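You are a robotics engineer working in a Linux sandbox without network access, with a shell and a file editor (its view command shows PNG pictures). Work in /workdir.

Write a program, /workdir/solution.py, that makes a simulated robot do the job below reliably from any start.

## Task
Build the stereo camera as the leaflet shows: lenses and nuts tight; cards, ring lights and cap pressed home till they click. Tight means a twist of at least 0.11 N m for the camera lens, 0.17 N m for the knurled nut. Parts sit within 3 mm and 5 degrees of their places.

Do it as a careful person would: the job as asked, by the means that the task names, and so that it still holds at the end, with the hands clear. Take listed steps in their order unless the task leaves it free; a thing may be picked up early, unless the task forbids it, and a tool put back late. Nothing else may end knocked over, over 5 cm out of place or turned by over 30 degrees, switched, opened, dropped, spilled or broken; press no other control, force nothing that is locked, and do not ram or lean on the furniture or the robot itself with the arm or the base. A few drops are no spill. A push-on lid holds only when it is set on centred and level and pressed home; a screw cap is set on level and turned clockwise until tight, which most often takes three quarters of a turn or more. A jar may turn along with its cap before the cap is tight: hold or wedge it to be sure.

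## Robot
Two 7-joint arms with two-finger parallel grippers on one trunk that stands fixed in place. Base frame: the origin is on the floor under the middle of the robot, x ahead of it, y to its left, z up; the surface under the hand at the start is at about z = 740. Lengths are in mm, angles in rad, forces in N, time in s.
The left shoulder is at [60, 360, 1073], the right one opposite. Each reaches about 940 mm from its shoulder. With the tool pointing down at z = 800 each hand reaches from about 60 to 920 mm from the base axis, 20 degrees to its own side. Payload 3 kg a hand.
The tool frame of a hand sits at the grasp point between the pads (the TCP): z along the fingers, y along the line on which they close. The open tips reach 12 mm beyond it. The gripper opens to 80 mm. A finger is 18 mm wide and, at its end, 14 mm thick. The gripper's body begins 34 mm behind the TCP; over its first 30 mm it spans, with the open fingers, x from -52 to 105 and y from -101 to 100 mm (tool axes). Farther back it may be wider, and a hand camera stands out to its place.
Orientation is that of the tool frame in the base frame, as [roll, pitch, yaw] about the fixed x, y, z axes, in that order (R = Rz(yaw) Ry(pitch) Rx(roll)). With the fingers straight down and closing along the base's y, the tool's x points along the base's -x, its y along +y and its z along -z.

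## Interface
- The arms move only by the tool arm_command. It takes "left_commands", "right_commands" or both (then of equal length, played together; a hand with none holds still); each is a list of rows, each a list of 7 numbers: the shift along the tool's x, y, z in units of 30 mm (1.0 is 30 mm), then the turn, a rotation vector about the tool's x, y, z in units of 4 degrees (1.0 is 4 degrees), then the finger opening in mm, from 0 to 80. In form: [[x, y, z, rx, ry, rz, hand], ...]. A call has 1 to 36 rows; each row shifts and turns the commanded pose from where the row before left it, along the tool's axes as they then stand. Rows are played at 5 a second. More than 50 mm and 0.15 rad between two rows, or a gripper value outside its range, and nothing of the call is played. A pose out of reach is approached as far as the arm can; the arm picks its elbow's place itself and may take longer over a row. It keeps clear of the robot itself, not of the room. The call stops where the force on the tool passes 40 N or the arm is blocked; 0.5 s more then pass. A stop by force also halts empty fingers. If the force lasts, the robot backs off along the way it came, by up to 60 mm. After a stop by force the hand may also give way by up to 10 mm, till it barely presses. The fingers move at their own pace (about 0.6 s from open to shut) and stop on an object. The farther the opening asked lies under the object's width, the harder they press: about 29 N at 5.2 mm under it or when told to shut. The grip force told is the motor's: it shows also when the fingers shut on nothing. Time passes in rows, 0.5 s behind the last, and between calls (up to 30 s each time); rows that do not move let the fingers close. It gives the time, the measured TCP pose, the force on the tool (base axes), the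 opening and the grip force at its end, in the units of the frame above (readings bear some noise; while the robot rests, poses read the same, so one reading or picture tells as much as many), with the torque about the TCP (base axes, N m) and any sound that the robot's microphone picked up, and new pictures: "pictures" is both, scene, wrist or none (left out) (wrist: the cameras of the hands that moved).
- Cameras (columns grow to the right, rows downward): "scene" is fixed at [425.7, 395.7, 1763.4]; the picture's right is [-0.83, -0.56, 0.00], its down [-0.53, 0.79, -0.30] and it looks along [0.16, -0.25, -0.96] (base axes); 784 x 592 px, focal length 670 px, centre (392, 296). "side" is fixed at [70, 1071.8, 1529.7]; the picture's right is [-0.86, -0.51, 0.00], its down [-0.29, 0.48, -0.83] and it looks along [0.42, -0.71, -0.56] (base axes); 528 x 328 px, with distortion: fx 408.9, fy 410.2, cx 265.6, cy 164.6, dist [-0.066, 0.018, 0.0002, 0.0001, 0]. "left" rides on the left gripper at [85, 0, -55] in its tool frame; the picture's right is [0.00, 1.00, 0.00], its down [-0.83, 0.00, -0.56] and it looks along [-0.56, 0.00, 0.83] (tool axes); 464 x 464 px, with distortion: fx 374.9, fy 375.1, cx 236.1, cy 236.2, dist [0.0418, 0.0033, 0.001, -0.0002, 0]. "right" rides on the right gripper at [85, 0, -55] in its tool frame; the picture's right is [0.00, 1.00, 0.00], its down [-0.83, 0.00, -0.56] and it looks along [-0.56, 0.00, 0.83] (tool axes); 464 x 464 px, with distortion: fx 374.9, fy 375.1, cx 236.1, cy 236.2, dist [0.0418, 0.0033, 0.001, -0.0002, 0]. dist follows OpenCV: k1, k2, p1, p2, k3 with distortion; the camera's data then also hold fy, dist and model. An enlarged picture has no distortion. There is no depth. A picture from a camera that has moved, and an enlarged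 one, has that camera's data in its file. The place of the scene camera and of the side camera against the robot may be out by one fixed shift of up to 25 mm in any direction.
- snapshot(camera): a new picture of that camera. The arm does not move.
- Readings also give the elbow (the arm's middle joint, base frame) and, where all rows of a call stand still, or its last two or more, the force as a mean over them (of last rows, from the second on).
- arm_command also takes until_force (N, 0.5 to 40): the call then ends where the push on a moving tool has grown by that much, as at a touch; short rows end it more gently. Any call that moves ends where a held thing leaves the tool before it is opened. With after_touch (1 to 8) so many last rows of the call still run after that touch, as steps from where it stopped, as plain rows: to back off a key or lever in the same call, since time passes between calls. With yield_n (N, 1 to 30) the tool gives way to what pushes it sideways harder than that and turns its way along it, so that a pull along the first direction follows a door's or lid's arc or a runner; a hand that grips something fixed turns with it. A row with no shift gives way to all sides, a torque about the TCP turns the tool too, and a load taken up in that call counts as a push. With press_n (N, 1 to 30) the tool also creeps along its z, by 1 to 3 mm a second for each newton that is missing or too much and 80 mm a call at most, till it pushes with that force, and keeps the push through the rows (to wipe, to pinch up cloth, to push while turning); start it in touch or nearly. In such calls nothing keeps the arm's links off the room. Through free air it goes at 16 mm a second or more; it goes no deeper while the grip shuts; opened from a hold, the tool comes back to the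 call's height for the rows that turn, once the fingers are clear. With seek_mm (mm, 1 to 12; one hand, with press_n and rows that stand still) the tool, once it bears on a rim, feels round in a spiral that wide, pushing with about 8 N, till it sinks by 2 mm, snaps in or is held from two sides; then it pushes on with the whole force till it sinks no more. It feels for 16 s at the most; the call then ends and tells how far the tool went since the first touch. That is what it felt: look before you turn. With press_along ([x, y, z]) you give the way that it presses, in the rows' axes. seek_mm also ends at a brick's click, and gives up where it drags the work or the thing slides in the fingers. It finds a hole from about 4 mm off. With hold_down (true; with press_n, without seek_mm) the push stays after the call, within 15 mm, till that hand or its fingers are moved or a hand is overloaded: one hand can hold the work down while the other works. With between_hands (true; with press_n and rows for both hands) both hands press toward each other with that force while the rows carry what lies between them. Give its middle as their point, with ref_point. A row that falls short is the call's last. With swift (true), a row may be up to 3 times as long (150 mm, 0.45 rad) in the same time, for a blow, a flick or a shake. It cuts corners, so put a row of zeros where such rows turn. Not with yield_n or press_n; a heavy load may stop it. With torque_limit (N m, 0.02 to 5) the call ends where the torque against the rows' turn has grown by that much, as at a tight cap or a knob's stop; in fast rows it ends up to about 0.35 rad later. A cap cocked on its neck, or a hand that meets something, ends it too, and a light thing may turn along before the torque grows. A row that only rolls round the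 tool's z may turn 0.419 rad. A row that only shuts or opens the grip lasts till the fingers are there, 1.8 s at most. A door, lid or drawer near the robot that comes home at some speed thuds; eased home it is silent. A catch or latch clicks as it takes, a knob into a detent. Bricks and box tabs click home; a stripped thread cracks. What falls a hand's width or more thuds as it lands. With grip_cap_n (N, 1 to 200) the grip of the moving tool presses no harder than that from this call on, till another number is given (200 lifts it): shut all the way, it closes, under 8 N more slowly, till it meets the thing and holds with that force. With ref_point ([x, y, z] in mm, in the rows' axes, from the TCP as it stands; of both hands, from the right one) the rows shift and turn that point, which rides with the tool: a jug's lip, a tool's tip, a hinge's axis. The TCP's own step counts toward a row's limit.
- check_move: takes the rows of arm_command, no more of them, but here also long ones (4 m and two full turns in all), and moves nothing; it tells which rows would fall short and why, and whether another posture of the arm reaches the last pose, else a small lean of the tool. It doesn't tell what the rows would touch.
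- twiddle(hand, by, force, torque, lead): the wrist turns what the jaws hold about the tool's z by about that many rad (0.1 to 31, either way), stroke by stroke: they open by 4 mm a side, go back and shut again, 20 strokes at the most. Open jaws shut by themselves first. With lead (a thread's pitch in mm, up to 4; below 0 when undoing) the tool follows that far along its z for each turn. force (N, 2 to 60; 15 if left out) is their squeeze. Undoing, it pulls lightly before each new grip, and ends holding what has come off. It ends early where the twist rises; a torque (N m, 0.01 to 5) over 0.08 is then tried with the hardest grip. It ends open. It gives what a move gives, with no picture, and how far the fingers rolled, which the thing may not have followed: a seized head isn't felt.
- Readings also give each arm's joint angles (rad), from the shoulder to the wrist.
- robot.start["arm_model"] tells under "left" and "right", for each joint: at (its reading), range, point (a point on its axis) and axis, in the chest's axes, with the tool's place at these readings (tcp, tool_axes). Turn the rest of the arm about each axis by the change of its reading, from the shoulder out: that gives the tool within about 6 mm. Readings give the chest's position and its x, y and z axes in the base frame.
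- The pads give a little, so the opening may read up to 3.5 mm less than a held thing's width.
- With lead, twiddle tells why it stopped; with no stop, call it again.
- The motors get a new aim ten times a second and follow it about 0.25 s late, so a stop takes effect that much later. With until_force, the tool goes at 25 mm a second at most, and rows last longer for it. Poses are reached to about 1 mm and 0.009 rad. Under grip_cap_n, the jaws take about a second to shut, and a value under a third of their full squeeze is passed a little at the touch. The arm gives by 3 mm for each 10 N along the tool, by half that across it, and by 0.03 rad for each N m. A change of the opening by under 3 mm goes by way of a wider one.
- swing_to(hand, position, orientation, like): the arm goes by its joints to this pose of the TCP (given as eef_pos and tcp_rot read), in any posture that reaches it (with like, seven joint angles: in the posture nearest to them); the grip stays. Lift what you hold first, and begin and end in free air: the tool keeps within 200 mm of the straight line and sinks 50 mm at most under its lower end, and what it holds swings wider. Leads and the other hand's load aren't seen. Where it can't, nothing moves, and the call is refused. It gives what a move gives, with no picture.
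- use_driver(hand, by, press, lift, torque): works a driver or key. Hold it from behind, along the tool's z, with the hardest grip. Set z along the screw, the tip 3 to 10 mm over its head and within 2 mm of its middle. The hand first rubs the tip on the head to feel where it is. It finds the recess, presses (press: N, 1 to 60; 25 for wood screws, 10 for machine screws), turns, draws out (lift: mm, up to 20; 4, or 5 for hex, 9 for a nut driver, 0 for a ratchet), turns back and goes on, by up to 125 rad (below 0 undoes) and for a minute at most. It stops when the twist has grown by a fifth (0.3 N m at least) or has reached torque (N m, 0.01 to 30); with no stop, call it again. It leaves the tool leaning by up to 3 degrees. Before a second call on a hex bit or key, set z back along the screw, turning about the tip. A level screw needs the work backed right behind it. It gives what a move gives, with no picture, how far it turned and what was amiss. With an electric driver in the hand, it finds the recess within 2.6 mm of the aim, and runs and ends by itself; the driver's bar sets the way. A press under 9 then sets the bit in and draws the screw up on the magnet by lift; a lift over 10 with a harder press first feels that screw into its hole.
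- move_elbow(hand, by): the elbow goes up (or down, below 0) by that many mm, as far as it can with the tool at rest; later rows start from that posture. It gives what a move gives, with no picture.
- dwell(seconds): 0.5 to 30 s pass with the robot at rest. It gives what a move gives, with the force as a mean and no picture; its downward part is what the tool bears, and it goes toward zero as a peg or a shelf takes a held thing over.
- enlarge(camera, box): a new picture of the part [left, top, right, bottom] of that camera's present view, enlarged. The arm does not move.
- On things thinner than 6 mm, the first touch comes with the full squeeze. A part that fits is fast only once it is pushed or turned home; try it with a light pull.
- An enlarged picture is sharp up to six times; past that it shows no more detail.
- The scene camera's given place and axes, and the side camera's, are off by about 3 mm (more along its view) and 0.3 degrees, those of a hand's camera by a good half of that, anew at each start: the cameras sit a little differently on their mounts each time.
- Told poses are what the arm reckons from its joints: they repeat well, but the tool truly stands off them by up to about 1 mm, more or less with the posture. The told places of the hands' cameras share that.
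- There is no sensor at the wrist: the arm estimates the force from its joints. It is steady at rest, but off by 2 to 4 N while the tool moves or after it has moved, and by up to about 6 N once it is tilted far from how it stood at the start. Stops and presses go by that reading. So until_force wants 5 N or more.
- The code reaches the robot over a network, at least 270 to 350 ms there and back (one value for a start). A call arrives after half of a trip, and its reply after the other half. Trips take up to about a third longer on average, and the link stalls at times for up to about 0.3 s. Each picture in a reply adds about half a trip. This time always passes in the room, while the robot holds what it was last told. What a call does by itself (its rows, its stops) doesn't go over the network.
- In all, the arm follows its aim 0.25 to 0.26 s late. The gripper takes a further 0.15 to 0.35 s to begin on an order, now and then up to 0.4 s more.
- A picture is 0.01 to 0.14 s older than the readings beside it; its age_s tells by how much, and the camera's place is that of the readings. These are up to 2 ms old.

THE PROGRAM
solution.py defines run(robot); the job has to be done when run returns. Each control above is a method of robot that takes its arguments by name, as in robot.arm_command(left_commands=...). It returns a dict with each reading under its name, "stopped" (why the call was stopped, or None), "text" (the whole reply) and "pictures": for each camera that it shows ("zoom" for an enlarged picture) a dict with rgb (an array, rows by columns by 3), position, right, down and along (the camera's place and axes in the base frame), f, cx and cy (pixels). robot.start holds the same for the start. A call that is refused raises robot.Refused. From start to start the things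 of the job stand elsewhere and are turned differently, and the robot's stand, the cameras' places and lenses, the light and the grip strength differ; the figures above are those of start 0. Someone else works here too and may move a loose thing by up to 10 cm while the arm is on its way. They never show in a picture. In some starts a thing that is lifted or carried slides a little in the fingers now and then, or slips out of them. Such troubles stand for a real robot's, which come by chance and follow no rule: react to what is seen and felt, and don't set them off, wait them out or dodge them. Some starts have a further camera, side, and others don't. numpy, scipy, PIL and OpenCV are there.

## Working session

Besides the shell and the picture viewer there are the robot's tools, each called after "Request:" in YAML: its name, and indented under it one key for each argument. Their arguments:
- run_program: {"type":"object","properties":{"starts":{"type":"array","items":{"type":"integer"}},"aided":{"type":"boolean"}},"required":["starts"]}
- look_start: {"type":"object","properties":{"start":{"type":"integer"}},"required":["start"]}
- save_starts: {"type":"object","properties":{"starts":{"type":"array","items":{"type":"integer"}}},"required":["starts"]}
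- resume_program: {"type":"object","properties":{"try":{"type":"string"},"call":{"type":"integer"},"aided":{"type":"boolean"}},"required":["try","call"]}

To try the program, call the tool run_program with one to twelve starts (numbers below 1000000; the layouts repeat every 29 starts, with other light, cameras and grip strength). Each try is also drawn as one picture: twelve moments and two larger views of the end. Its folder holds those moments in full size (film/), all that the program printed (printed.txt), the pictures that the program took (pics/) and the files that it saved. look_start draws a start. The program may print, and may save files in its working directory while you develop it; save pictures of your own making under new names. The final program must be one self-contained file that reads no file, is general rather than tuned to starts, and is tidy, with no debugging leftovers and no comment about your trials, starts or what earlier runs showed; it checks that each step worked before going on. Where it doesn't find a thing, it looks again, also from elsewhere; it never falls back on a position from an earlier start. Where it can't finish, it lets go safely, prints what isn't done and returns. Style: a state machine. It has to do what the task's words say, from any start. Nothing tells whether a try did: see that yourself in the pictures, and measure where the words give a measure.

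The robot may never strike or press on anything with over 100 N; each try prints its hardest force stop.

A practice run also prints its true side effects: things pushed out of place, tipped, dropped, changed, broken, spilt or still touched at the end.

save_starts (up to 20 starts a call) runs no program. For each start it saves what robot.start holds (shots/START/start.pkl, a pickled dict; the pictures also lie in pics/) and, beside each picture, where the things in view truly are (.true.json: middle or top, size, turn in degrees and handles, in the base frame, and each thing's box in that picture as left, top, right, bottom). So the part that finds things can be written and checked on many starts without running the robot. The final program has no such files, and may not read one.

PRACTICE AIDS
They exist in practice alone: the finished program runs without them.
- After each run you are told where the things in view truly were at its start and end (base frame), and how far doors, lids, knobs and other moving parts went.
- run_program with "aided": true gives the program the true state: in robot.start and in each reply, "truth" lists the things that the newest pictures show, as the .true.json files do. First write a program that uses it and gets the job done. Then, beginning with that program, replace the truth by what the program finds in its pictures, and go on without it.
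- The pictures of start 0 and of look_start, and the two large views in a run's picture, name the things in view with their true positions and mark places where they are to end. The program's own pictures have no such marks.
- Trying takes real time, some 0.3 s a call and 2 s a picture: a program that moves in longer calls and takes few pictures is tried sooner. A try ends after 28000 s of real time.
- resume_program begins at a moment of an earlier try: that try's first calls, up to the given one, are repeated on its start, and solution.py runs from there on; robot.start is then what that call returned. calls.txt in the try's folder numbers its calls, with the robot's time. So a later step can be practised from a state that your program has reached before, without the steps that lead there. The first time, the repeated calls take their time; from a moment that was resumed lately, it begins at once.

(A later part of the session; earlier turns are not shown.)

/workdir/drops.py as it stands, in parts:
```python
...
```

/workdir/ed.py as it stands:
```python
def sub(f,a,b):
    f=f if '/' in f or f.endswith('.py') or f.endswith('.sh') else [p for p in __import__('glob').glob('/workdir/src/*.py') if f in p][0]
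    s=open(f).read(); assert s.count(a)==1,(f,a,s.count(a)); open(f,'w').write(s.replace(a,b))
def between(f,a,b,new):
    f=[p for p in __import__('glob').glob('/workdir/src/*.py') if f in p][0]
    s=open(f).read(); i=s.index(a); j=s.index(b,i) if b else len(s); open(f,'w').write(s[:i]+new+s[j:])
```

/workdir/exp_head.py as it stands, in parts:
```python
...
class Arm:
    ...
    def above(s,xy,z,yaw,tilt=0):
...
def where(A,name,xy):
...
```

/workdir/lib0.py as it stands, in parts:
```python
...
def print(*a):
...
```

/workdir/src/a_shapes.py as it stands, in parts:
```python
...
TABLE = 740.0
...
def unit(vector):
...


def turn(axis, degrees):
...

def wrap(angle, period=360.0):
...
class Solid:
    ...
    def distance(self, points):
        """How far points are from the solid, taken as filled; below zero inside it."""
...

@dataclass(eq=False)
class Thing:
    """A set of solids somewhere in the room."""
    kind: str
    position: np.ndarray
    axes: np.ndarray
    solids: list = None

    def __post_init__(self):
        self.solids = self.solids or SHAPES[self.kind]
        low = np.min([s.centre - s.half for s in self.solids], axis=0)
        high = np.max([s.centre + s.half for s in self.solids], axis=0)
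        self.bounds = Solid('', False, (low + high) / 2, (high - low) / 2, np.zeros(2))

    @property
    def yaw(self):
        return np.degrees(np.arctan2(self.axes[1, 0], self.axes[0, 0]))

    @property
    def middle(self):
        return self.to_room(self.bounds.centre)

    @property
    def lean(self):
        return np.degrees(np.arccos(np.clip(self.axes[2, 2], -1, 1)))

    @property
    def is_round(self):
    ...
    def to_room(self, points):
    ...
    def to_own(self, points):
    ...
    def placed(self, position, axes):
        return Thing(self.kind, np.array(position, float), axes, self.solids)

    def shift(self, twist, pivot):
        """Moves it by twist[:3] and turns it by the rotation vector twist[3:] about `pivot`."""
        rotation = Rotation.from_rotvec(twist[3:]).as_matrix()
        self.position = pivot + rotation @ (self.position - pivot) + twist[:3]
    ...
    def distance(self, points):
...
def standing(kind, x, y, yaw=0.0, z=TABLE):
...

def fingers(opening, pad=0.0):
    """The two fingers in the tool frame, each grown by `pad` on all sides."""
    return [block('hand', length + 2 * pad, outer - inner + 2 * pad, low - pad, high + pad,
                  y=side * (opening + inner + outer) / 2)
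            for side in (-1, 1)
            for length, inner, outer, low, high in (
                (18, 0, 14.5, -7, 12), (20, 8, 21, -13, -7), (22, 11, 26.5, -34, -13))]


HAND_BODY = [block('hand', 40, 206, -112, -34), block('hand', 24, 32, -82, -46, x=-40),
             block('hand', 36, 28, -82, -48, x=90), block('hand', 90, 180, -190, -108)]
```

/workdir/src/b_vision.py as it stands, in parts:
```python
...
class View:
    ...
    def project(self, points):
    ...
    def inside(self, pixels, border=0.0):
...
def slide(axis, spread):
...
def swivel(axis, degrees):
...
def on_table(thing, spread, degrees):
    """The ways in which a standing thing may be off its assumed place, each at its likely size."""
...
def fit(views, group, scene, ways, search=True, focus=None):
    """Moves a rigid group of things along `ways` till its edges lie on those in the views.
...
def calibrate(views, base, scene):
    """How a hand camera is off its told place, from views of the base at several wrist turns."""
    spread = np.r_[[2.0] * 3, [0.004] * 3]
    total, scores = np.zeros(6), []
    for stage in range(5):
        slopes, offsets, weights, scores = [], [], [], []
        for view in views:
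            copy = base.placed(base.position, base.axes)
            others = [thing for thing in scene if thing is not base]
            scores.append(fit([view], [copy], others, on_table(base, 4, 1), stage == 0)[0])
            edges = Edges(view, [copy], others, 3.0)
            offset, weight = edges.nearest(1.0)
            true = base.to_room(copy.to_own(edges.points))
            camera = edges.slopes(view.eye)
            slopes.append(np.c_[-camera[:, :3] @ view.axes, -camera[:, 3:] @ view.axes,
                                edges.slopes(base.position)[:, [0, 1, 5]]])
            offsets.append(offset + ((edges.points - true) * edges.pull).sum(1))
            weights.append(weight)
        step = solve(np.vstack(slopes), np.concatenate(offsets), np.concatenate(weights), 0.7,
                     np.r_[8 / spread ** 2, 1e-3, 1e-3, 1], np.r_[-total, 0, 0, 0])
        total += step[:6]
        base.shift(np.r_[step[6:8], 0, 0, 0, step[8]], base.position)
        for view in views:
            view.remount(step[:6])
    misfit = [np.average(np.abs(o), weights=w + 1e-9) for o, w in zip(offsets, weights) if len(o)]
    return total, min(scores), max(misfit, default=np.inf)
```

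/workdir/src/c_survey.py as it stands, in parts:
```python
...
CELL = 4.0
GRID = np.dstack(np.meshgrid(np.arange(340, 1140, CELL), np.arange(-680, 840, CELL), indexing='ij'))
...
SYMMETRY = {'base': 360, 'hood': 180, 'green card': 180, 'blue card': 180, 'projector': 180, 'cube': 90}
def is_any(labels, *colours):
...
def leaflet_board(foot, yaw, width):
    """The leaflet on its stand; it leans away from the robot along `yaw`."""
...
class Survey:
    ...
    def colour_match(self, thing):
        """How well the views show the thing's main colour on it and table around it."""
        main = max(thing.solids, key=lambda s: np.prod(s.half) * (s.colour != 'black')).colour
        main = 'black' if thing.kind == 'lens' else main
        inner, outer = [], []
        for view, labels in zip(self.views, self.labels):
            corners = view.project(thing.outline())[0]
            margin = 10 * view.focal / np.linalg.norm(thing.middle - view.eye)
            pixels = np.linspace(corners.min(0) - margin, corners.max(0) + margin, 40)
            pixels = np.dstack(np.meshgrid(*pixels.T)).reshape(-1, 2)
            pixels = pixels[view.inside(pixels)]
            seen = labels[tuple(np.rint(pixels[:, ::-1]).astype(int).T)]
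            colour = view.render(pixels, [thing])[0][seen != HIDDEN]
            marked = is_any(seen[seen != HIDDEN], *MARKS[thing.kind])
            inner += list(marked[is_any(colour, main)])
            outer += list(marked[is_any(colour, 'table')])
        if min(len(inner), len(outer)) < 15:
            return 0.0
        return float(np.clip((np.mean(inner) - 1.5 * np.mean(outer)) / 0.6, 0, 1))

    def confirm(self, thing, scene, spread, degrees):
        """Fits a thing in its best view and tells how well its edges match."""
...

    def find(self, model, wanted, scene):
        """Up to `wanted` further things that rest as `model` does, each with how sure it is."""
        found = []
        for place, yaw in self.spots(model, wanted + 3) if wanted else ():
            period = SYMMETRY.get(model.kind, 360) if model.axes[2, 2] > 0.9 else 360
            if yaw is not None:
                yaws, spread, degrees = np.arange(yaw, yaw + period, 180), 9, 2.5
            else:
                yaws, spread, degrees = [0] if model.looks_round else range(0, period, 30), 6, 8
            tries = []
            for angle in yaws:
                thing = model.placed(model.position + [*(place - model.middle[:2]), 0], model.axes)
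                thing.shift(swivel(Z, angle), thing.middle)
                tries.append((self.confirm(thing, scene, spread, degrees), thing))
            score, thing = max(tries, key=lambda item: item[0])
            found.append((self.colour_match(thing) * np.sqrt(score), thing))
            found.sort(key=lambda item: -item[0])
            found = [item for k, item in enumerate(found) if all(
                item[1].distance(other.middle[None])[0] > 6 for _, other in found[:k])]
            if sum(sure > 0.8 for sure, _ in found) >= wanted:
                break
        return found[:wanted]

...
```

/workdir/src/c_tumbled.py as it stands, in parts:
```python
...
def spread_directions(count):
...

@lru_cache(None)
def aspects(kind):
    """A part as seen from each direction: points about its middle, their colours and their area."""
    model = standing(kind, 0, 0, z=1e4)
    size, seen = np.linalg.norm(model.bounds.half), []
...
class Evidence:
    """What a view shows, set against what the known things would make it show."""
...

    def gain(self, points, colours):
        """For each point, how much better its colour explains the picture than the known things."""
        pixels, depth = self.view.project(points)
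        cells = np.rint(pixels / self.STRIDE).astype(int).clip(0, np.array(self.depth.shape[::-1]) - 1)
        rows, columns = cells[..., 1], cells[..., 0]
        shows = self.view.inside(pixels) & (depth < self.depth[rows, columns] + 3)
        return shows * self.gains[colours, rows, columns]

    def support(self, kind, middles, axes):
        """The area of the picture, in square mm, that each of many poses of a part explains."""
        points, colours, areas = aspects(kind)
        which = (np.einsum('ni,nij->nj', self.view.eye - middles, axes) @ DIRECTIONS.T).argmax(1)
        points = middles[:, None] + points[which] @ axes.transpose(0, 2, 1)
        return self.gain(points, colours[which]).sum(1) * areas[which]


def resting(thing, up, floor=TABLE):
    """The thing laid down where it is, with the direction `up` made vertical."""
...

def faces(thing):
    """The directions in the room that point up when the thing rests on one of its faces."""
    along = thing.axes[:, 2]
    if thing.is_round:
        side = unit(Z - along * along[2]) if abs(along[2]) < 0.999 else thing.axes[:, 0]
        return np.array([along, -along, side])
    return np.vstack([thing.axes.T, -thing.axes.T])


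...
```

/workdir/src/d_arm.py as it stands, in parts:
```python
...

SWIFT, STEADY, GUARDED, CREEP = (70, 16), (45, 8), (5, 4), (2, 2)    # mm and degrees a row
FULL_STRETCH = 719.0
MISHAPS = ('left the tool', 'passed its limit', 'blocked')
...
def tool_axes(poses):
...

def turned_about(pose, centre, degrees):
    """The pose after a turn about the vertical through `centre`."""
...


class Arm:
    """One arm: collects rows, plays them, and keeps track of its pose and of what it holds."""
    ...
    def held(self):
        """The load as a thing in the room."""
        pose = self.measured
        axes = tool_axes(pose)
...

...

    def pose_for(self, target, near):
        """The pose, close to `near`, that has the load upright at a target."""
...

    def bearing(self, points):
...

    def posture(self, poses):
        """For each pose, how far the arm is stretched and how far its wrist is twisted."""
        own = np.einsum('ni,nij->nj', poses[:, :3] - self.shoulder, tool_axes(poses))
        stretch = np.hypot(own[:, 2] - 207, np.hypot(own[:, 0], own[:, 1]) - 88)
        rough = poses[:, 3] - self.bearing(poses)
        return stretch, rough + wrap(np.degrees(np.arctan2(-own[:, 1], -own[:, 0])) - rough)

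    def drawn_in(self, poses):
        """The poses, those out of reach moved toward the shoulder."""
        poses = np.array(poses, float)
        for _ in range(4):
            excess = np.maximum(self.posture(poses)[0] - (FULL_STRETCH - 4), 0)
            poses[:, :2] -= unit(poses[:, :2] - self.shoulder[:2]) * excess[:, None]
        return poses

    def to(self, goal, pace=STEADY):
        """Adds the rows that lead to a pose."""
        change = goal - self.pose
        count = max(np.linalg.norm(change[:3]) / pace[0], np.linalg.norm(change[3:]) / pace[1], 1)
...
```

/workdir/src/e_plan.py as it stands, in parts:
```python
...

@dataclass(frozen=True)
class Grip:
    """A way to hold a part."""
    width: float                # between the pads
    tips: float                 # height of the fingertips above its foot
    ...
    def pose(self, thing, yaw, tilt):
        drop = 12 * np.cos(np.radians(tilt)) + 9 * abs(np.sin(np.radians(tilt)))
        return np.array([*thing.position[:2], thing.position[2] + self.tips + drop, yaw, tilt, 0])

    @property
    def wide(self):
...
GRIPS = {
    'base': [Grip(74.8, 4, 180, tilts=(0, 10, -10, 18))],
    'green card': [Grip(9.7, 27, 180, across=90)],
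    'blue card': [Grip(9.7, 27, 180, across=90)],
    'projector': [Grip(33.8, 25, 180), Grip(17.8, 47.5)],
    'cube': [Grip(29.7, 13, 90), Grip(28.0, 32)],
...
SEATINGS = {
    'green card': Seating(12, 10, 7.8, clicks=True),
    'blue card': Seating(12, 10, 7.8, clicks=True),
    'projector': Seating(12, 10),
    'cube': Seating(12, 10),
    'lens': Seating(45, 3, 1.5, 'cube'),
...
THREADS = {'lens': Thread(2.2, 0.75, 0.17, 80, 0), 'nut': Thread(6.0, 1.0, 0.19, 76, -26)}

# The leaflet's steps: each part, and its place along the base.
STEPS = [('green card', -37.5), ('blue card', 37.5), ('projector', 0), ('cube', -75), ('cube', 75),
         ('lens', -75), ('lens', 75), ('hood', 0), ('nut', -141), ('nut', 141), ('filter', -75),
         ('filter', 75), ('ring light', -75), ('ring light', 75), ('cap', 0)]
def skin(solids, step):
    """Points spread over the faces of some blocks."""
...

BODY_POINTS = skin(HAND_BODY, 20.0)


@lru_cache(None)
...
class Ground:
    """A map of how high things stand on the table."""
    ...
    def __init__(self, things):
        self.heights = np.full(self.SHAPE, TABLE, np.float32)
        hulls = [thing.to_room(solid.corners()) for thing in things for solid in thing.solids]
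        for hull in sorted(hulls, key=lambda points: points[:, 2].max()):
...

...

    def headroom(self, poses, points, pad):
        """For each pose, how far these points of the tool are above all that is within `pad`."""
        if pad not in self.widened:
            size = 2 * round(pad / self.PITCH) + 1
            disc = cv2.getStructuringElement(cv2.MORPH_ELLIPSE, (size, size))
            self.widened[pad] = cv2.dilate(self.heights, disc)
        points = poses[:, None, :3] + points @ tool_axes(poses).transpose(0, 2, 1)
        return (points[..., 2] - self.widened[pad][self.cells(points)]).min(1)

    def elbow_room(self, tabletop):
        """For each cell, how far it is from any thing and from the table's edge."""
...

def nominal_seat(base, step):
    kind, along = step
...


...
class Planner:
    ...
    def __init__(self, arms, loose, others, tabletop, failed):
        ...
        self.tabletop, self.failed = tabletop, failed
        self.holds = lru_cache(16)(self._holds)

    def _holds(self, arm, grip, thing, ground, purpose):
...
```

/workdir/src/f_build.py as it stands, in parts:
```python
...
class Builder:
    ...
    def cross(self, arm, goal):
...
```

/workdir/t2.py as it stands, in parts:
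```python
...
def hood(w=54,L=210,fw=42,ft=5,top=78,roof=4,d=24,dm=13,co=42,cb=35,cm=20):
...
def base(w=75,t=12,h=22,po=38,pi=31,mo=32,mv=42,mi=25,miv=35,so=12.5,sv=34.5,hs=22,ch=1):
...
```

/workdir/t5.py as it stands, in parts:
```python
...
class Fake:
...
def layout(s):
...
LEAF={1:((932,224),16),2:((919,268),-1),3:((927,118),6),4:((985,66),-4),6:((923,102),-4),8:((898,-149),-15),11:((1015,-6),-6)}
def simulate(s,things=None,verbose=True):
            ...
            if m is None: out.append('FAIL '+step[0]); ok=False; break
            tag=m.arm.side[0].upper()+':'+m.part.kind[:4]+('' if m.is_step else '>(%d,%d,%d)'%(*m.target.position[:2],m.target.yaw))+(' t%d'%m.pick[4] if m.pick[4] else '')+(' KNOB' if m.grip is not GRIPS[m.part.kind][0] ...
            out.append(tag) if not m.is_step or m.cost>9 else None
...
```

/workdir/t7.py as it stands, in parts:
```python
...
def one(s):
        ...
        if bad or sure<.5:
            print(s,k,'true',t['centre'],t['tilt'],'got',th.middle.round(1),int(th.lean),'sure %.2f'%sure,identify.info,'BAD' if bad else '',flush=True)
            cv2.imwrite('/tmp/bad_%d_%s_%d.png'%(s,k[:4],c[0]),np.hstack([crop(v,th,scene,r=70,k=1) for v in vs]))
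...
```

```bash
cd /workdir; python - <<'E'
from ed import *
# ---- shapes
sub('a_shapes',"""    solids: list = None

    def __post_init__""","""    solids: list = None
    certainty: int = PRESUMED

    def __post_init__""")
sub('a_shapes',"""@dataclass(eq=False)
class Thing:""","""# How well it is known where and how a thing lies.
GUESSED, PRESUMED, EXAMINED = range(3)


@dataclass(eq=False)
class Thing:""")
sub('a_shapes',"""    @property
    def lean(self):""","""    @property
    def body(self):
        return max(self.solids, key=lambda solid: np.prod(solid.half))

    @property
    def lean(self):""")
sub('a_shapes',"return Thing(self.kind, np.array(position, float), axes, self.solids)\n","""return Thing(self.kind, np.array(position, float), axes, self.solids)

    def copy(self):
        return self.placed(self.position, self.axes)
""")
sub('b_vision',"copy = base.placed(base.position, base.axes)","copy = base.copy()")
# ---- survey
sub('c_survey',"""        main = max(thing.solids, key=lambda s: np.prod(s.half) * (s.colour != 'black')).colour
        main = 'black' if thing.kind == 'lens' else main
""","")
sub('c_survey',"is_any(colour, main)","is_any(colour, thing.body.colour)")
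sub('c_survey',"""    def find(self, model""","""    def still_shows(self, thing, scene):
        \"\"\"Whether a thing that was found before is still where it was.\"\"\"
        copy = thing.copy()
        score = self.confirm(copy, [other for other in scene if other is not thing], 2, 2)
        return (score > 0.4 and self.colour_match(copy) > 0.4
                and np.abs(copy.corners() - thing.corners()).max() < 6)

    def find(self, model""")
# ---- tumbled
between('tumbled',"    def gain(self","    def support(self, kind",'''    def lookup(self, points):
        """Where points fall in the picture, and whether nothing known hides them."""
        pixels, depth = self.view.project(points)
        last = np.array(self.depth.shape[::-1]) - 1
        cells = np.rint(pixels / self.STRIDE).astype(int).clip(0, last)
        rows, columns = cells[..., 1], cells[..., 0]
        return rows, columns, self.view.inside(pixels) & (depth < self.depth[rows, columns] + 3)

    def gain(self, points, colours):
        """For each point, how much better its colour explains the picture than what is known."""
        rows, columns, shows = self.lookup(points)
        return shows * self.gains[colours, rows, columns]

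    def trace(self, points, kind):
        """For each point, how much it shows of any of a part's colours, above all the main ones."""
        colours, counts = np.unique(aspects(kind)[1], return_counts=True)
        gains = self.gains[colours] * np.sqrt(counts / counts.max())[:, None, None]
        rows, columns, shows = self.lookup(points)
        return shows * gains.max(0)[rows, columns]

''')
between('tumbled',"def faces(thing)",None,'''def top_face(thing):
    """The direction in the room that would point up if the thing settled as it lies."""
    along = thing.axes[:, 2]
    sides = [unit(Z - along * along[2])] if thing.is_round else [*thing.axes.T[:2], *-thing.axes.T[:2]]
    return max([along, -along] + sides * (abs(along[2]) < 0.9), key=lambda face: face[2])


def likeliest_place(kind, views, scene, tabletop, mirages):
    """Where the colours of a part show that nothing known accounts for, and how clearly."""
    ground, half = Ground(scene), np.sort(standing(kind, 0, 0).bounds.half)
    floors, total, seen = ground.heights[ground.cells(GRID)], 0, 0
    points = np.dstack([GRID, floors + half[0]])
    for view in views:
        evidence = Evidence(view, scene, tabletop)
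        total, seen = total + evidence.trace(points, kind), seen + evidence.lookup(points)[2]
    merit = cv2.GaussianBlur(np.maximum(total, 0) / np.maximum(seen, 1.5), (0, 0), half[1] / CELL / 2)
    merit *= credit(GRID, kind, mirages) * (floors < TABLE + 110)
    cell = np.unravel_index(merit.argmax(), merit.shape)
    return merit[cell], standing(kind, *GRID[cell], z=floors[cell])


def credit(places, kind, mirages):
    """How far a sighting at each place is to be believed, after those that proved false."""
    count = sum(np.linalg.norm(places[..., :2] - mirage.middle[:2], axis=-1) < 35
                for mirage in mirages if mirage.kind == kind)
    return 0.4 ** count


def centre_of(guess, evidence, ground):
    """The place near a guess, on the table or on some thing, that most shows a part's colours."""
    half, ticks = np.sort(guess.bounds.half), np.arange(-48, 49, 4)
    offsets = np.array(list(product(ticks, ticks, np.arange(half[0], min(half[2], 45) + 12, 5))))
    middles = offsets + [*guess.middle[:2], TABLE]
    raised = middles + np.outer(ground.heights[ground.cells(middles)] - TABLE, Z)
    middles = np.vstack([middles, raised[raised[:, 2] > middles[:, 2]]])
    ball = DIRECTIONS[::4] * half[1] * np.resize([1.0, 0.4, 0.8, 0.6], (60, 1))
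    merit = sum(e.trace(middles[:, None] + ball, guess.kind).mean(1) for e in evidence)
    return middles[(merit - np.linalg.norm((middles - guess.middle)[:, :2], axis=1) / 150).argmax()]


def settle(thing, views, scene):
    """Fits a thing in all six ways, then lays it flat if that suits the views as well."""
    swing = 120 / np.linalg.norm(thing.bounds.half)
    ways = ([slide(axis, 2) for axis in np.eye(3)]
            + [swivel(axis, swing) for axis in thing.axes.T[:2 if thing.is_round else 3]])
    for _ in range(2):
        score, count = fit(views, [thing], scene, ways, False)
    lowest = thing.corners()[:, 2].min()
    is_raised = lowest > TABLE + 3
    flat = resting(thing, top_face(thing), lowest if is_raised else TABLE)
    if np.abs(flat.corners() - thing.corners()).max() < 6:
        ways = on_table(flat, 2, swing) + [slide(Z, 2)] * int(is_raised)
        flat_score, flat_count = fit(views, [flat], scene, ways, False)
        if flat_score > score - 0.05:
            return flat, flat_score + 0.05, flat_count
    return thing, score, count


def identify(guess, views, scene, tabletop):
    """How a part lies near a guessed place, in whatever attitude. Also gives how sure that is."""
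    kind, random = guess.kind, np.random.default_rng(0)
    evidence = [Evidence(view, scene, tabletop) for view in views]
    size = np.linalg.norm(guess.bounds.half)
    corners = guess.to_own(guess.corners()) - guess.bounds.centre

    def support(middles, axes):
        sunk = np.maximum(TABLE - 1 - middles[:, 2] - (axes[:, 2] @ corners.T).min(1), 0)
        return sum(e.support(kind, middles, axes) for e in evidence) - 8 * size * sunk

    def improve(middle, axes, millimetres, degrees):
        for scale in 0.8 ** np.arange(11):
            steps = random.normal(size=(70, 6)) * scale * np.repeat([millimetres, degrees], 3)
            turns = Rotation.from_rotvec(steps[:, 3:], degrees=True)
            best = np.argsort(support(middle + steps[:, :3], turns.as_matrix() @ axes))[-7:]
            middle, axes = middle + steps[best, :3].mean(0), turns[best].mean().as_matrix() @ axes
        return support(middle[None], axes[None])[0], middle, axes

    attitudes = np.concatenate([RESTS, ANY_ATTITUDES])
    middles = centre_of(guess, evidence, Ground(scene)) + random.normal(0, 2.5, (len(attitudes), 3))
    middles[:len(RESTS):2, 2] = TABLE - (RESTS[::2, 2] @ corners.T).min(1)
    merit, tries = support(middles, attitudes), []
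    for _ in range(10):
        best = merit.argmax()
        tries.append(improve(middles[best], attitudes[best], size / 6, 400 / size ** 0.9))
        change = attitudes[best].T @ attitudes
        twist = wrap(np.degrees(np.arctan2(change[:, 1, 0], change[:, 0, 0])), SYMMETRY.get(kind, 1))
        merit[(change[:, 2, 2] > 0.8) & (np.abs(twist) < 30)] = -np.inf
    tries.sort(key=lambda item: -item[0])
    most, middle, axes = tries[0]
    found = []
    for _, middle, axes in tries[:3] + [improve(middle, axes @ turn(Y, 180), size / 12, 4)]:
        if kind == 'filter' and axes[2, 2] < 0:     # it is the same either way up
            axes = axes @ turn(Y, 180)
        thing, score, count = settle(guess.placed(middle - axes @ guess.bounds.centre, axes), views, scene)
        area = support(thing.middle[None], thing.axes[None])[0]
        found.append(((score - 0.3) * count * np.clip(area / max(most, 1), 0, 1), score, area, thing))
    _, score, area, thing = max(found, key=lambda item: item[0])
    return score * np.clip(area / (20 * len(views) * aspects(kind)[2].min()), 0, 1), thing
''')
sub('t7.py',",identify.info,",",")
# ---- arm
sub('d_arm',"SWIFT, STEADY, GUARDED, CREEP = (70, 16), (45, 8), (5, 4), (2, 2)    # mm and degrees a row\nFULL_STRETCH = 719.0","# Paces, in mm and degrees a row.\nSWIFT, STEADY, LADEN, GUARDED, CREEP = (70, 16), (45, 8), (34, 8), (5, 4), (2, 2)\nUPPER_ARM, FOREARM, FULL_STRETCH = 326.5, 392.5, 719.0")
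sub('d_arm',"""def turned_about(""","""def in_tool(thing, pose):
    axes = tool_axes(pose)
    return thing.placed((thing.position - pose[:3]) @ axes, axes.T @ thing.axes)


def in_room(load, pose):
    axes = tool_axes(pose)
    return load.placed(pose[:3] + axes @ load.position, axes @ load.axes)


def turned_about(""")
between('d_arm','''        """The load as a thing in the room."""''',"    def pose_for",'''        return in_room(self.load, self.measured)

''')
between('d_arm',"    def posture(","    def drawn_in",'''    def posture(self, poses):
        """For each pose: how far the arm is stretched, how far its wrist is twisted, where that is."""
        axes = tool_axes(poses)
        flange = poses[:, :3] - 207 * axes[:, :, 2] - self.shoulder

        def outward(forearm):
            return unit(forearm - axes[:, :, 2] * (forearm * axes[:, :, 2]).sum(1, keepdims=True))

        wrist = flange - 88 * outward(flange)
        stretch, along = np.linalg.norm(wrist, axis=1), unit(wrist)
        bend = ((stretch ** 2 + FOREARM ** 2 - UPPER_ARM ** 2) / (2 * stretch * FOREARM)).clip(-1, 1)
        away = outward(along * bend[:, None]
                       - unit(Z - along * along[:, 2:]) * np.sqrt(1 - bend ** 2)[:, None])
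        own, rough = np.einsum('ni,nij->nj', away, axes), poses[:, 3] - self.bearing(poses)
        twist = rough + wrap(np.degrees(np.arctan2(-own[:, 1], -own[:, 0])) - rough)
        return stretch, twist, self.shoulder + flange - 88 * away

''')
# ---- planner
between('e_plan',"    @property\n    def wide","\n\n@dataclass(frozen=True)\nclass Seating","")
sub('e_plan',"""        return np.array([*thing.position[:2], thing.position[2] + self.tips + drop, yaw, tilt, 0])

""","""        return np.array([*thing.position[:2], thing.position[2] + self.tips + drop, yaw, tilt, 0])
""")
sub('e_plan',"# The leaflet's steps:","""WIDE, LOOSE = 13.0, 8.0         # how much wider than a part the fingers open to take it and to let go

# The leaflet's steps:""")
sub('e_plan',"""@lru_cache(None)
def finger_points(opening):
    return skin(fingers(opening), 9.0)
""","""@lru_cache(None)
def finger_points(opening):
    return skin(fingers(min(opening, 80)), 9.0)
""")
sub('e_plan',"""    def headroom(self, poses, points, pad):
        \"\"\"For each pose, how far these points of the tool are above all that is within `pad`.\"\"\"
        if pad not in self.widened:
            size = 2 * round(pad / self.PITCH) + 1
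            disc = cv2.getStructuringElement(cv2.MORPH_ELLIPSE, (size, size))
            self.widened[pad] = cv2.dilate(self.heights, disc)
        points = poses[:, None, :3] + points @ tool_axes(poses).transpose(0, 2, 1)
        return (points[..., 2] - self.widened[pad][self.cells(points)]).min(1)
""","""    def above(self, points, pad):
        \"\"\"How far points are above all that is within `pad` of them.\"\"\"
        if pad not in self.widened:
            size = 2 * round(pad / self.PITCH) + 1
            disc = cv2.getStructuringElement(cv2.MORPH_ELLIPSE, (size, size))
            self.widened[pad] = cv2.dilate(self.heights, disc)
        return points[..., 2] - self.widened[pad][self.cells(points)]

    def headroom(self, poses, points, pad):
        \"\"\"For each pose, how far the lowest of these points of the tool is above the things.\"\"\"
        points = poses[:, None, :3] + points @ tool_axes(poses).transpose(0, 2, 1)
        return self.above(points, pad).min(1)

    def shortfall(self, poses, opening):
        \"\"\"How much higher each pose has to be for the hand to just clear everything.\"\"\"
        return np.maximum(1.5 - self.headroom(poses, finger_points(opening), 2),
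                          4.5 - self.headroom(poses, BODY_POINTS, 6))
""")
between('e_plan',"def nominal_seat",None,'''BARE_TABLE = Ground([])


def nominal_seat(base, step):
    kind, along = step
    return Thing(kind, base.to_room([along, 0, SEATINGS[kind].height]), base.axes)


def has_entered(part, seat):
    """Whether a part is in its seat, though perhaps not yet home."""
    play = THREADS[seat.kind].travel if seat.kind in THREADS else 0
    off = part.position - seat.position
    return (part.kind == seat.kind and part.lean < 5 and np.linalg.norm(off[:2]) < 3
            and -3 < off[2] < SEATINGS[seat.kind].entered + play
            and abs(wrap(part.yaw - seat.yaw, SYMMETRY.get(seat.kind, 1))) < 6)


@dataclass(eq=False)
class Move:
    """One arm takes a part to a target: a seat in the camera, or a free place on the table."""
    arm: Arm
    width: float
    part: Thing
    pick: np.ndarray
    target: Thing
    place: np.ndarray
    cost: float
    is_step: bool = False
    is_tumble: bool = False     # the part is put down as planned and left to settle
    is_resumed: bool = False    # the part is in its seat already


def cheapest(moves):
    return min(filter(None, moves), key=lambda move: move.cost, default=None)


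# A part that lies on its side or upside down is taken with the hand tilted one way and put down
# with it tilted the other way. That turns it by a quarter, less a little that it falls by itself.

PICK_TILTS = (-38, -34, -30, -22, -12, 0, 12, 24, 36, 46, 51, 56, 62)
FALLS = (0, 4.5, 9)
RIMS = {'green card': 0, 'blue card': 0, 'projector': 5, 'cube': 11, 'lens': 7, 'nut': 5,
        'filter': 14, 'ring light': 24, 'cap': 12}      # how far from its axis both ends are solid


@dataclass
class Pinch:
    """Two opposite sides of a part that the pads can close on, as the part lies."""
    width: float
    closing: np.ndarray
    face: np.ndarray            # the direction of a face that lies between these sides
    touch: np.ndarray           # points, midway between the sides, where they can be touched
    centre: np.ndarray


@dataclass
class Turning:
    """A way to take a part as it lies, and the tilt at which to put it down with `up` on top."""
    arm: Arm
    width: float
    pick: np.ndarray
    tilt: float
    up: np.ndarray              # in the part's axes
    is_exact: bool
    cost: float


def quarters(up):
    """How many quarter turns a part with this side up is from standing."""
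    return round(1 - up[2])


def pinches(part):
    along, body = part.axes[:, 2], part.body
    level = unit(np.cross(along, Z)) if 1 < part.lean < 179 else part.axes[:, 0]
    steps = np.linspace(-1, 1, 17)[:, None]
    centre = part.to_room(body.centre)
    spine = centre + steps * body.half[2] * along
    if body.is_round:
        for angle in range(0, 180, 15):
            yield Pinch(2 * body.half[0], turn(along, angle) @ level, along, spine, centre)
    else:
        for k in (0, 1):
            touch = spine + steps[:, None] * body.half[1 - k] * part.axes[:, 1 - k]
            yield Pinch(2 * body.half[k], part.axes[:, k], along, touch.reshape(-1, 3), centre)
    if part.kind in RIMS:
        up = top_face(part)
        rim = part.middle + RIMS[part.kind] * up
        yield Pinch(2 * part.bounds.half[2], along, up, rim + 2.5 * steps * up, rim)
    if part.kind == 'hood':
        collar = part.to_room([0, 0, 81]) + 3 * steps * along
        yield Pinch(20.0, part.axes[:, 0], along, collar, part.to_room([0, 0, 93.3]))


def pad_overlap(poses, touch):
    """For each pose, over what length the pads lie on the points where a part can be touched."""
    own = np.einsum('npi,nij->npj', touch - poses[:, None, :3], tool_axes(poses))
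    on_pad = (np.abs(own[..., 0]) < 8.7) & (own[..., 2] > -7) & (own[..., 2] < 11.7)
    own = np.ma.array(own, mask=np.repeat(~on_pad[..., None], 3, axis=2))
    return np.linalg.norm((own.max(1) - own.min(1)).filled(0), axis=1)


class Planner:
    """Finds the next move toward getting a part into its seat."""

    def __init__(self, arms, loose, others, tabletop, failed):
        self.arms, self.loose, self.others = arms, loose, others
        self.tabletop, self.failed = tabletop, failed
        self.holds = lru_cache(16)(self._holds)

    def next_move(self, base, seat, is_empty):
        things = self.loose + self.others
        for part in self.loose:
            if has_entered(part, seat):
                return self.resumption(part, seat) or self.righting(part, things, seat)
        for part in self.loose:
            is_on_base = base.distance(part.outline() * [1, 1, 0] + TABLE * Z).min() < 0
            if part.lean > 4 or is_on_base and part.kind != seat.kind and part.position[2] > TABLE + 6:
                move = self.righting(part, things, seat) or self.clearing(
                    [part], lambda rest: self.righting(part, rest, seat))
                if move:
                    return move
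        if is_empty and not np.isfinite(self.base_cost(base)):
            return self.base_move(base)
        parts = [part for part in self.loose if part.kind == seat.kind]
        return (self.fetch(seat, things)
                or self.clearing([seat] + parts, lambda rest: self.fetch(seat, rest))
                or cheapest(self.righting(part, things, seat) for part in parts
                            if not self.can_pick(part, Ground(without(things, part)))))

    def strain(self, arm, poses, opening, ground, purpose):
        """How awkward each pose is; infinite where it is out of reach or would touch something."""
        stretch, twist, wrist = arm.posture(poses)
        stretch = np.maximum(stretch, arm.posture(poses + 90 * np.eye(6)[2])[0])
        twist = np.abs(twist - np.mean(arm.twist_range))
        costs = (0.003 * poses[:, 4] ** 2 + twist / 300
                 + 0.05 * np.maximum(stretch - 675, 0) + 0.1 * np.maximum(twist - 135, 0))
        for failed_arm, pose in self.failed:
            costs += 6 * (failed_arm is arm) * (np.abs(poses - pose).max(1) < 25)
        costs[(stretch > FULL_STRETCH - (12 if purpose == 'seat' else 6)) | (twist > 152)] = np.inf
        costs[ground.above(wrist[:, None] + WRIST_POINTS, 18).min(1) < 5] = np.inf
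        open_ = np.isfinite(costs)
        if open_.any():
            tips, poses = finger_points(opening), poses[open_]
            clear = ((ground.headroom(poses, tips, 2) > -0.5)
                     & (ground.headroom(poses, BODY_POINTS, 6) > 4))
            costs[open_] += (np.where(clear, 0, np.inf) + 2 * (ground.headroom(poses, tips, 8) < -0.5)
                             + 2 * (ground.headroom(poses, BODY_POINTS, 18) < 8))
        return costs

    # ----- Parts that stand -----

    def _holds(self, arm, grip, thing, ground, purpose):
        """The best poses to 'pick', 'put' or 'seat' a thing, with their costs.

        There is one for each way the thing can lie in the hand: tilt and yaw against the thing.
        """
        thread = THREADS.get(thing.kind) if purpose == 'seat' else None
        stroke = thread.stroke if thread else 0
        yaws = thing.yaw + grip.across + stroke / 2 + np.arange(-720, 720, grip.period)
        yaws = yaws[np.abs(yaws - arm.bearing(thing.position) - np.mean(arm.twist_range)) < 185]
        poses = np.array([grip.pose(thing, yaw, tilt) for yaw in yaws
                          for tilt in ([thread.tilt] if thread else grip.tilts)])
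        opening = grip.width + (WIDE if purpose == 'pick' else LOOSE)
        costs = np.max([self.strain(arm, poses - back * np.eye(6)[3], opening, ground, purpose)
                        for back in np.linspace(0, stroke, 1 + int(stroke / 15))], axis=0)
        best, symmetry = {}, min(SYMMETRY.get(thing.kind, 1), 180)
        for cost, pose in zip(costs, poses):
            lie = (pose[4], round(pose[3] - thing.yaw) % symmetry)
            if cost < best.get(lie, (np.inf,))[0]:
                best[lie] = (cost, pose)
        return best

    def can_pick(self, part, ground):
        return any(self.holds(arm, GRIPS[part.kind][0], part, ground, 'pick') for arm in self.arms)

    def seatings(self, seat, ground):
        return [(cost, arm, pose) for arm in self.arms
                for cost, pose in self.holds(arm, GRIPS[seat.kind][0], seat, ground, 'seat').values()]

    def seat_cost(self, seat, ground):
        return min((cost for cost, _, _ in self.seatings(seat, ground)), default=np.inf)

    def resumption(self, part, seat):
        """A move that takes hold of a part in its seat again, to fasten it."""
        ground = Ground(without(self.loose + self.others, part))
        return cheapest(Move(arm, GRIPS[part.kind][0].width, part,
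                             np.r_[pose[:3] + part.position - seat.position, pose[3:]],
                             seat, pose, cost, is_step=True, is_resumed=True)
                        for cost, arm, pose in self.seatings(seat, ground))

    def transfer(self, part, target, ground, is_step):
        """The best way for one arm to take a part to a target, if there is one."""
        moves, grips = [], GRIPS[part.kind]
        for arm, grip in product(self.arms, grips[:1] if is_step else grips):
            picks = self.holds(arm, grip, part, ground, 'pick')
            places = picks and self.holds(arm, grip, target, ground, 'seat' if is_step else 'put')
            for lie in picks.keys() & places.keys():
                (pick_cost, pick), (place_cost, place) = picks[lie], places[lie]
                cost = pick_cost + place_cost + 5 * (grip is not grips[0])
                moves.append(Move(arm, grip.width, part, pick, target, place, cost, is_step))
        return cheapest(moves)

    def free_places(self, thing, ground, toward):
        """Places on the table with room for a thing, the handiest first."""
        room, places = ground.elbow_room(self.tabletop), []
        spots = GRID[::6, ::6][self.tabletop[::6, ::6]]
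        period = min(SYMMETRY.get(thing.kind, 1), 180)
        for yaw in thing.yaw + np.arange(0, period, 30):
            outline = standing(thing.kind, 0, 0, yaw).outline(12.0)[:, :2]
            margin = room[ground.cells(spots[:, None] + outline)].min(1)
            costs = (np.linalg.norm(spots - toward, axis=1) - 4 * np.minimum(margin, 60)
                     + 0.2 * abs(wrap(yaw - thing.yaw, period)))
            places += [(cost, *spot, yaw) for cost, spot in zip(costs[margin > 22], spots[margin > 22])]
        return [standing(thing.kind, *place[1:]) for place in sorted(places)[:250]]

    def relocation(self, thing, rest, toward, follow_up):
        """A move of a thing to a free place, from where `follow_up` gives a finite further cost."""
        ground, moves = Ground(rest), []
        for place in self.free_places(thing, ground, toward):
            move = self.transfer(thing, place, ground, False)
            further = follow_up(place, ground) if move else np.inf
            if np.isfinite(further):
                move.cost += further + 8
                moves.append(move)
                if len(moves) == 6:
                    break
        return cheapest(moves)

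    def fetch(self, seat, things):
        """A move that seats a part of the right kind, or hands it to where it can be fetched."""
        def onward(place, ground):
            move = self.transfer(place, seat, ground, True)
            return move.cost if move else np.inf

        parts = [(part, Ground(without(things, part))) for part in things
                 if part.kind == seat.kind and part.lean <= 4 and part not in self.others]
        move = cheapest(self.transfer(part, seat, ground, True) for part, ground in parts)
        if move and move.cost < 15:
            return move
        middle = np.array([560.0, seat.position[1] / 2])
        return cheapest([move] + [self.relocation(part, without(things, part), middle, onward)
                                  for part, ground in parts if self.seatings(seat, ground)])

    def clearing(self, hemmed, plan):
        """A move that takes a loose thing away from some others, so that `plan` finds a move."""
        things = self.loose + self.others
        spots = np.array([thing.middle for thing in hemmed])
        near = sorted((thing for thing in self.loose if thing not in hemmed and thing.lean <= 4
                       and 'card' not in thing.kind and thing.distance(spots).min() < 150),
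                      key=lambda thing: thing.distance(spots).min() - 2 * thing.bounds.half[2])
        if not near or not plan(without(things, *near)):
            return None
        for blocker in [thing for thing in near if plan(without(things, thing))] + near:
            move = self.relocation(
                blocker, without(things, blocker), blocker.position[:2],
                lambda place, _: 0 if place.distance(spots).min() > 150 else np.inf)
            if move:
                return move
        return None

    def base_cost(self, base):
        """How awkward the most demanding steps are with the base standing so."""
        fixed = [thing for thing in self.others if thing.kind in ('holder', 'leaflet')]
        bare, hooded = Ground(fixed), Ground(fixed + [nominal_seat(base, ('hood', 0))])
        return sum(self.seat_cost(nominal_seat(base, step), hooded if step[0] == 'nut' else bare)
                   for step in STEPS if step[0] in ('lens', 'hood', 'nut'))

    def base_move(self, base):
        """A move of the base to where the arms can do every step."""
        return self.relocation(base, without(self.loose + self.others, base),
                               np.array([620.0, base.position[1] / 2]),
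                               lambda place, _: self.base_cost(place))

    # ----- Parts that have fallen -----

    def turnings(self, part, ground):
        """The ways to take a part and put it down no farther from standing, the best first."""
        found, now = [], quarters(top_face(part) @ part.axes)
        for pinch, side in product(pinches(part), (1, -1)):
            if pinch.width > 76 or abs(pinch.closing[2]) > 0.4:
                continue
            closing = side * pinch.closing
            yaw = np.degrees(np.arctan2(-closing[0], closing[1]))
            pose = np.r_[pinch.centre, yaw, 0, np.degrees(np.arcsin(closing[2]))]
            level, flank = tool_axes(pose), np.cross(closing, pinch.face)
            for up in (pinch.face, -pinch.face, flank, -flank):
                angle = np.degrees(np.arctan2(-up @ level[:, 0], -up @ level[:, 2]))
                if quarters(up @ part.axes) < now and abs(angle) < 105 or abs(angle) <= 45:
                    found += self.tiltings(part, ground, pinch, pose, up @ part.axes, angle)
        return sorted(found, key=lambda turning: turning.cost)

    def tiltings(self, part, ground, pinch, pose, up, angle):
        """The pairs of tilts with which one pinch can turn a part by `angle`."""
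        is_card = 'card' in part.kind and not quarters(up)
        pairs = np.array([(tilt, tilt - angle - np.sign(tilt - angle) * fall, fall)
                          for tilt in PICK_TILTS for fall in FALLS
                          if not fall or abs(angle) > 45 and not is_card])
        first, second, fall = pairs[(pairs[:, 1] > -46) & (pairs[:, 1] < 70)].T
        if not len(first):
            return []
        poses = pose + np.outer(first, np.eye(6)[4])
        axes, corners = tool_axes(poses), part.corners() - pinch.centre
        poses[:, :3] += axes[:, :, 2] * np.minimum((axes[:, :, 2] @ corners.T).min(1) + 30, 0)[:, None]
        landing = np.outer(second, np.eye(6)[4])
        vertical = np.einsum('nij,nj->ni', axes, tool_axes(landing)[:, 2])
        landing[:, 2] = (TABLE + ((poses[:, :3] - pinch.centre) * vertical).sum(1)
                         - (vertical @ corners.T).min(1) - 11 * is_card)
        poses[:, :3] += vertical * BARE_TABLE.shortfall(landing, pinch.width + LOOSE).clip(0)[:, None]
        poses[:, 2] += ground.shortfall(poses, pinch.width + WIDE).clip(0)
        overlap = pad_overlap(poses, pinch.touch)
        costs = (20 * quarters(up) + 0.5 * fall + 0.003 * second ** 2 + 0.15 * abs(pose[5])
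                 + np.where(overlap > 3, 40 / overlap.clip(1, 14), np.inf))
        found = []
        for arm in self.arms:
            middle = arm.bearing(pose) + np.mean(arm.twist_range)
            picks = poses + np.eye(6)[3] * (middle + wrap(pose[3] - middle) - pose[3])
            strains = costs + self.strain(arm, picks, pinch.width + WIDE, ground, 'pick')
            found += [Turning(arm, pinch.width - 0.2, picks[k], second[k], up, not fall[k], strains[k])
                      for k in np.argsort(strains)[:2] if np.isfinite(strains[k])]
        return found

    def landing(self, turning, part, ground, room):
        """The best places on the table at which a turning can end."""
        arm, pick, load = turning.arm, turning.pick, in_tool(part, turning.pick)
        spots = GRID[::8, ::8][self.tabletop[::8, ::8]]
        spots = np.vstack([pick[:2], spots])
        costs = (np.linalg.norm(spots - pick[:2], axis=1) / 60 - room[ground.cells(spots)].clip(0, 90) / 30
                 + np.abs(np.linalg.norm(spots - arm.shoulder[:2], axis=1) - 600).clip(100) / 40)
        costs[0] -= 2
        costs[self.inland[ground.cells(spots)] < 60] = np.inf
        some = np.argsort(costs)[:16]
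        pose = np.array([0, 0, 0, 0, turning.tilt, 0])
        z = TABLE - in_room(load, pose).corners()[:, 2].min()
        poses = np.array([[*spot, z, pick[3] + swing, turning.tilt, 0]
                          for spot in spots[some] for swing in range(-180, 181, 30)])
        costs = (np.repeat(costs[some], 13) + np.abs(poses[:, 3] - pick[3]) / 60 + turning.cost
                 + self.strain(arm, poses, turning.width + LOOSE, ground, 'put'))
        costs[ground.headroom(poses, load.outline(8.0), 12) < -1.5] = np.inf
        moves = []
        for k in np.argsort(costs)[:3]:
            held = in_room(load, poses[k])
            moves += [Move(arm, turning.width, part, pick, resting(held, held.axes @ turning.up),
                           poses[k], costs[k], is_tumble=True)] * bool(np.isfinite(costs[k]))
        return moves

    def slotting(self, turning, part, ground, seat):
        """Moves that turn a card straight into its slot, since it hardly stands by itself."""
        arm, load, poses = turning.arm, in_tool(part, turning.pick), []
        yaw = wrap(seat.yaw - in_room(load, np.array([0, 0, 0, 0, turning.tilt, 0])).yaw)
        for swing in (-360, -180, 0, 180, 360):
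            pose = np.array([0, 0, 0, yaw + swing, turning.tilt, 0])
            poses.append(np.r_[seat.position - in_room(load, pose).position, pose[3:]])
        costs = self.strain(arm, np.array(poses), turning.width + LOOSE, ground, 'seat')
        return [Move(arm, turning.width, part, turning.pick, seat, pose, turning.cost + cost - 12, True)
                for cost, pose in zip(costs, poses) if np.isfinite(cost)]

    def righting(self, part, things, seat):
        """A move that turns a part toward standing, or else takes it to where that can be done."""
        ground, moves = Ground(without(things, part)), []
        room, turnings = ground.elbow_room(self.tabletop), self.turnings(part, ground)
        for left in range(3):
            for turning in [t for t in turnings if quarters(t.up) == left][:8]:
                moves += self.landing(turning, part, ground, room)
                if 'card' in part.kind and part.kind == seat.kind and not left:
                    moves += self.slotting(turning, part, ground, seat)
        for move in sorted(moves, key=lambda move: move.cost)[:40]:
            left = quarters(move.target.axes[2])
            if move.is_step or (any(quarters(t.up) < left for t in self.turnings(move.target, ground))
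                                if left else self.can_pick(move.target, ground)):
                return move
        return None
''')
sub('e_plan',"BODY_POINTS = skin(HAND_BODY, 20.0)\n","BODY_POINTS = skin(HAND_BODY, 20.0)\nWRIST_POINTS = 62 * spread_directions(50)\n")
sub('e_plan',"        self.holds = lru_cache(16)(self._holds)\n","        self.inland = BARE_TABLE.elbow_room(tabletop)\n        self.holds = lru_cache(16)(self._holds)\n")
sub('a_shapes',"def fingers(opening","""def without(things, *some):
    return [thing for thing in things if thing not in some]


def fingers(opening""")
sub('e_plan',"hulls = [thing.to_room(solid.corners())","hulls = [thing.to_room(solid.corners())")
sub('t5.py',"(' KNOB' if m.grip is not GRIPS[m.part.kind][0] else '')","(' KNOB' if m.width!=GRIPS[m.part.kind][0].width else '')")
E
cat > t10.py <<'E'
"""planner test: a part of each kind in each attitude at random places"""
from t5 import *
def one(s):
    rng=np.random.default_rng(s); st=pickle.load(open('/workdir/shots/0/start.pkl','rb')); arms=[Arm(Fake(st),h) for h in ('left','right')]
    T=layout(s); base=[t for t in T if t.kind=='base'][0]; hood=[t for t in T if t.kind=='hood'][0]
    fixed=[standing('holder',*np.mean([t.position[:2] for t in T if 'card' in t.kind],0),90),leaflet_board(*LEAF.get(s,((max(915,hood.position[0]+85,*[t.position[0]+75 for t in T if abs(t.position[1]-hood.position[1])<230]),hood.position[1]),0)),420)]
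    top=(GRID[...,0]>min(t.position[0] for t in T)-30)&(GRID[...,1]>-520)&(GRID[...,1]<760)
    for n in rng.choice(15,int(sys.argv[1]),replace=False):
        loose=[t for t in T if t is not base]; mounted=[]
        for k,step in enumerate(STEPS[:n+1]):
            p=[t for t in loose if t.kind==step[0]][0]; loose.remove(p)
            if k<n: mounted.append(nominal_seat(base,step))
        seat=nominal_seat(base,STEPS[n]); G=Ground(loose+[base]+mounted+fixed); up=[X,Y,-Z][rng.integers(3)] if p.kind not in('hood','filter') else Y
        while 1:
            f=rng.random(); xy=p.position[:2]*f+(1-f)*seat.position[:2]+rng.normal(size=2)*50
            q=standing(p.kind,*xy,rng.uniform(0,360)); q=resting(q,q.axes@up)
            if G.above(q.outline(3)*[1,1,0]+[0,0,740.5],2).min()>0 and xy[0]>top.any(1).argmax()*4+350: break
        loose.append(q); out=[]; t0=time.time()
        for k in range(6):
            m=Planner(arms,loose,[base]+mounted+fixed,top,[]).next_move(base,seat,False)
            if m is None: out.append('FAIL'); break
            out.append('%s:%s w%d t%d>%d r%d d%d q%d%s'%(m.arm.side[0],m.part.kind[:4],m.width,m.pick[4],m.place[4],m.pick[5],np.linalg.norm((m.place-m.pick)[:2]),quarters(m.target.axes[2]),' STEP' if m.is_step else ''))
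            if m.is_step: break
            loose.remove(m.part); loose.append(m.target)
        print(s,p.kind,up.astype(int),xy.round(),'%.0fs'%(time.time()-t0),' | '.join(out),flush=True)
if __name__=='__main__':
    import multiprocessing as mp
    mp.Pool(2).map(one,list(map(int,sys.argv[2:])),1)
E
export OMP_NUM_THREADS=1 OPENBLAS_NUM_THREADS=1; time python t10.py 8 0 2 3 4
```

```text
multiprocessing.pool.RemoteTraceback: 
"""
Traceback (most recent call last):
  File "/workdir/t10.py", line 20, in one
    m=Planner(arms,loose,[base]+mounted+fixed,top,[]).next_move(base,seat,False)
  File "/workdir/src/e_plan.py", line 256, in next_move
    move = self.righting(part, things, seat) or self.clearing(
           ~~~~~~~~~~~~~^^^^^^^^^^^^^^^^^^^^
  File "/workdir/src/e_plan.py", line 498, in righting
    room, turnings = ground.elbow_room(self.tabletop), self.turnings(part, ground)
                                                       ~~~~~~~~~~~~~^^^^^^^^^^^^^^
  File "/workdir/src/e_plan.py", line 416, in turnings
    found, now = [], quarters(top_face(part) @ part.axes)
                              ~~~~~~~~^^^^^^
  File "/workdir/src/c_tumbled.py", line 110, in top_face
    return max([along, -along] + sides * (abs(along[2]) < 0.9), key=lambda face: face[2])
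                                 ~~~~~~^~~~~~~~~~~~~~~~~~~~~~~
TypeError: can't multiply sequence by non-int of type 'numpy.bool'
"""

The above exception was the direct cause of the following exception:

Traceback (most recent call last):
  File "/workdir/t10.py", line 28, in <module>
    mp.Pool(2).map(one,list(map(int,sys.argv[2:])),1)
    ~~~~~~~~~~~~~~^^^^^^^^^^^^^^^^^^^^^^^^^^^^^^^^^^^
TypeError: can't multiply sequence by non-int of type 'numpy.bool'

real	0m1.259s
user	0m0.784s
sys	0m0.260s
```

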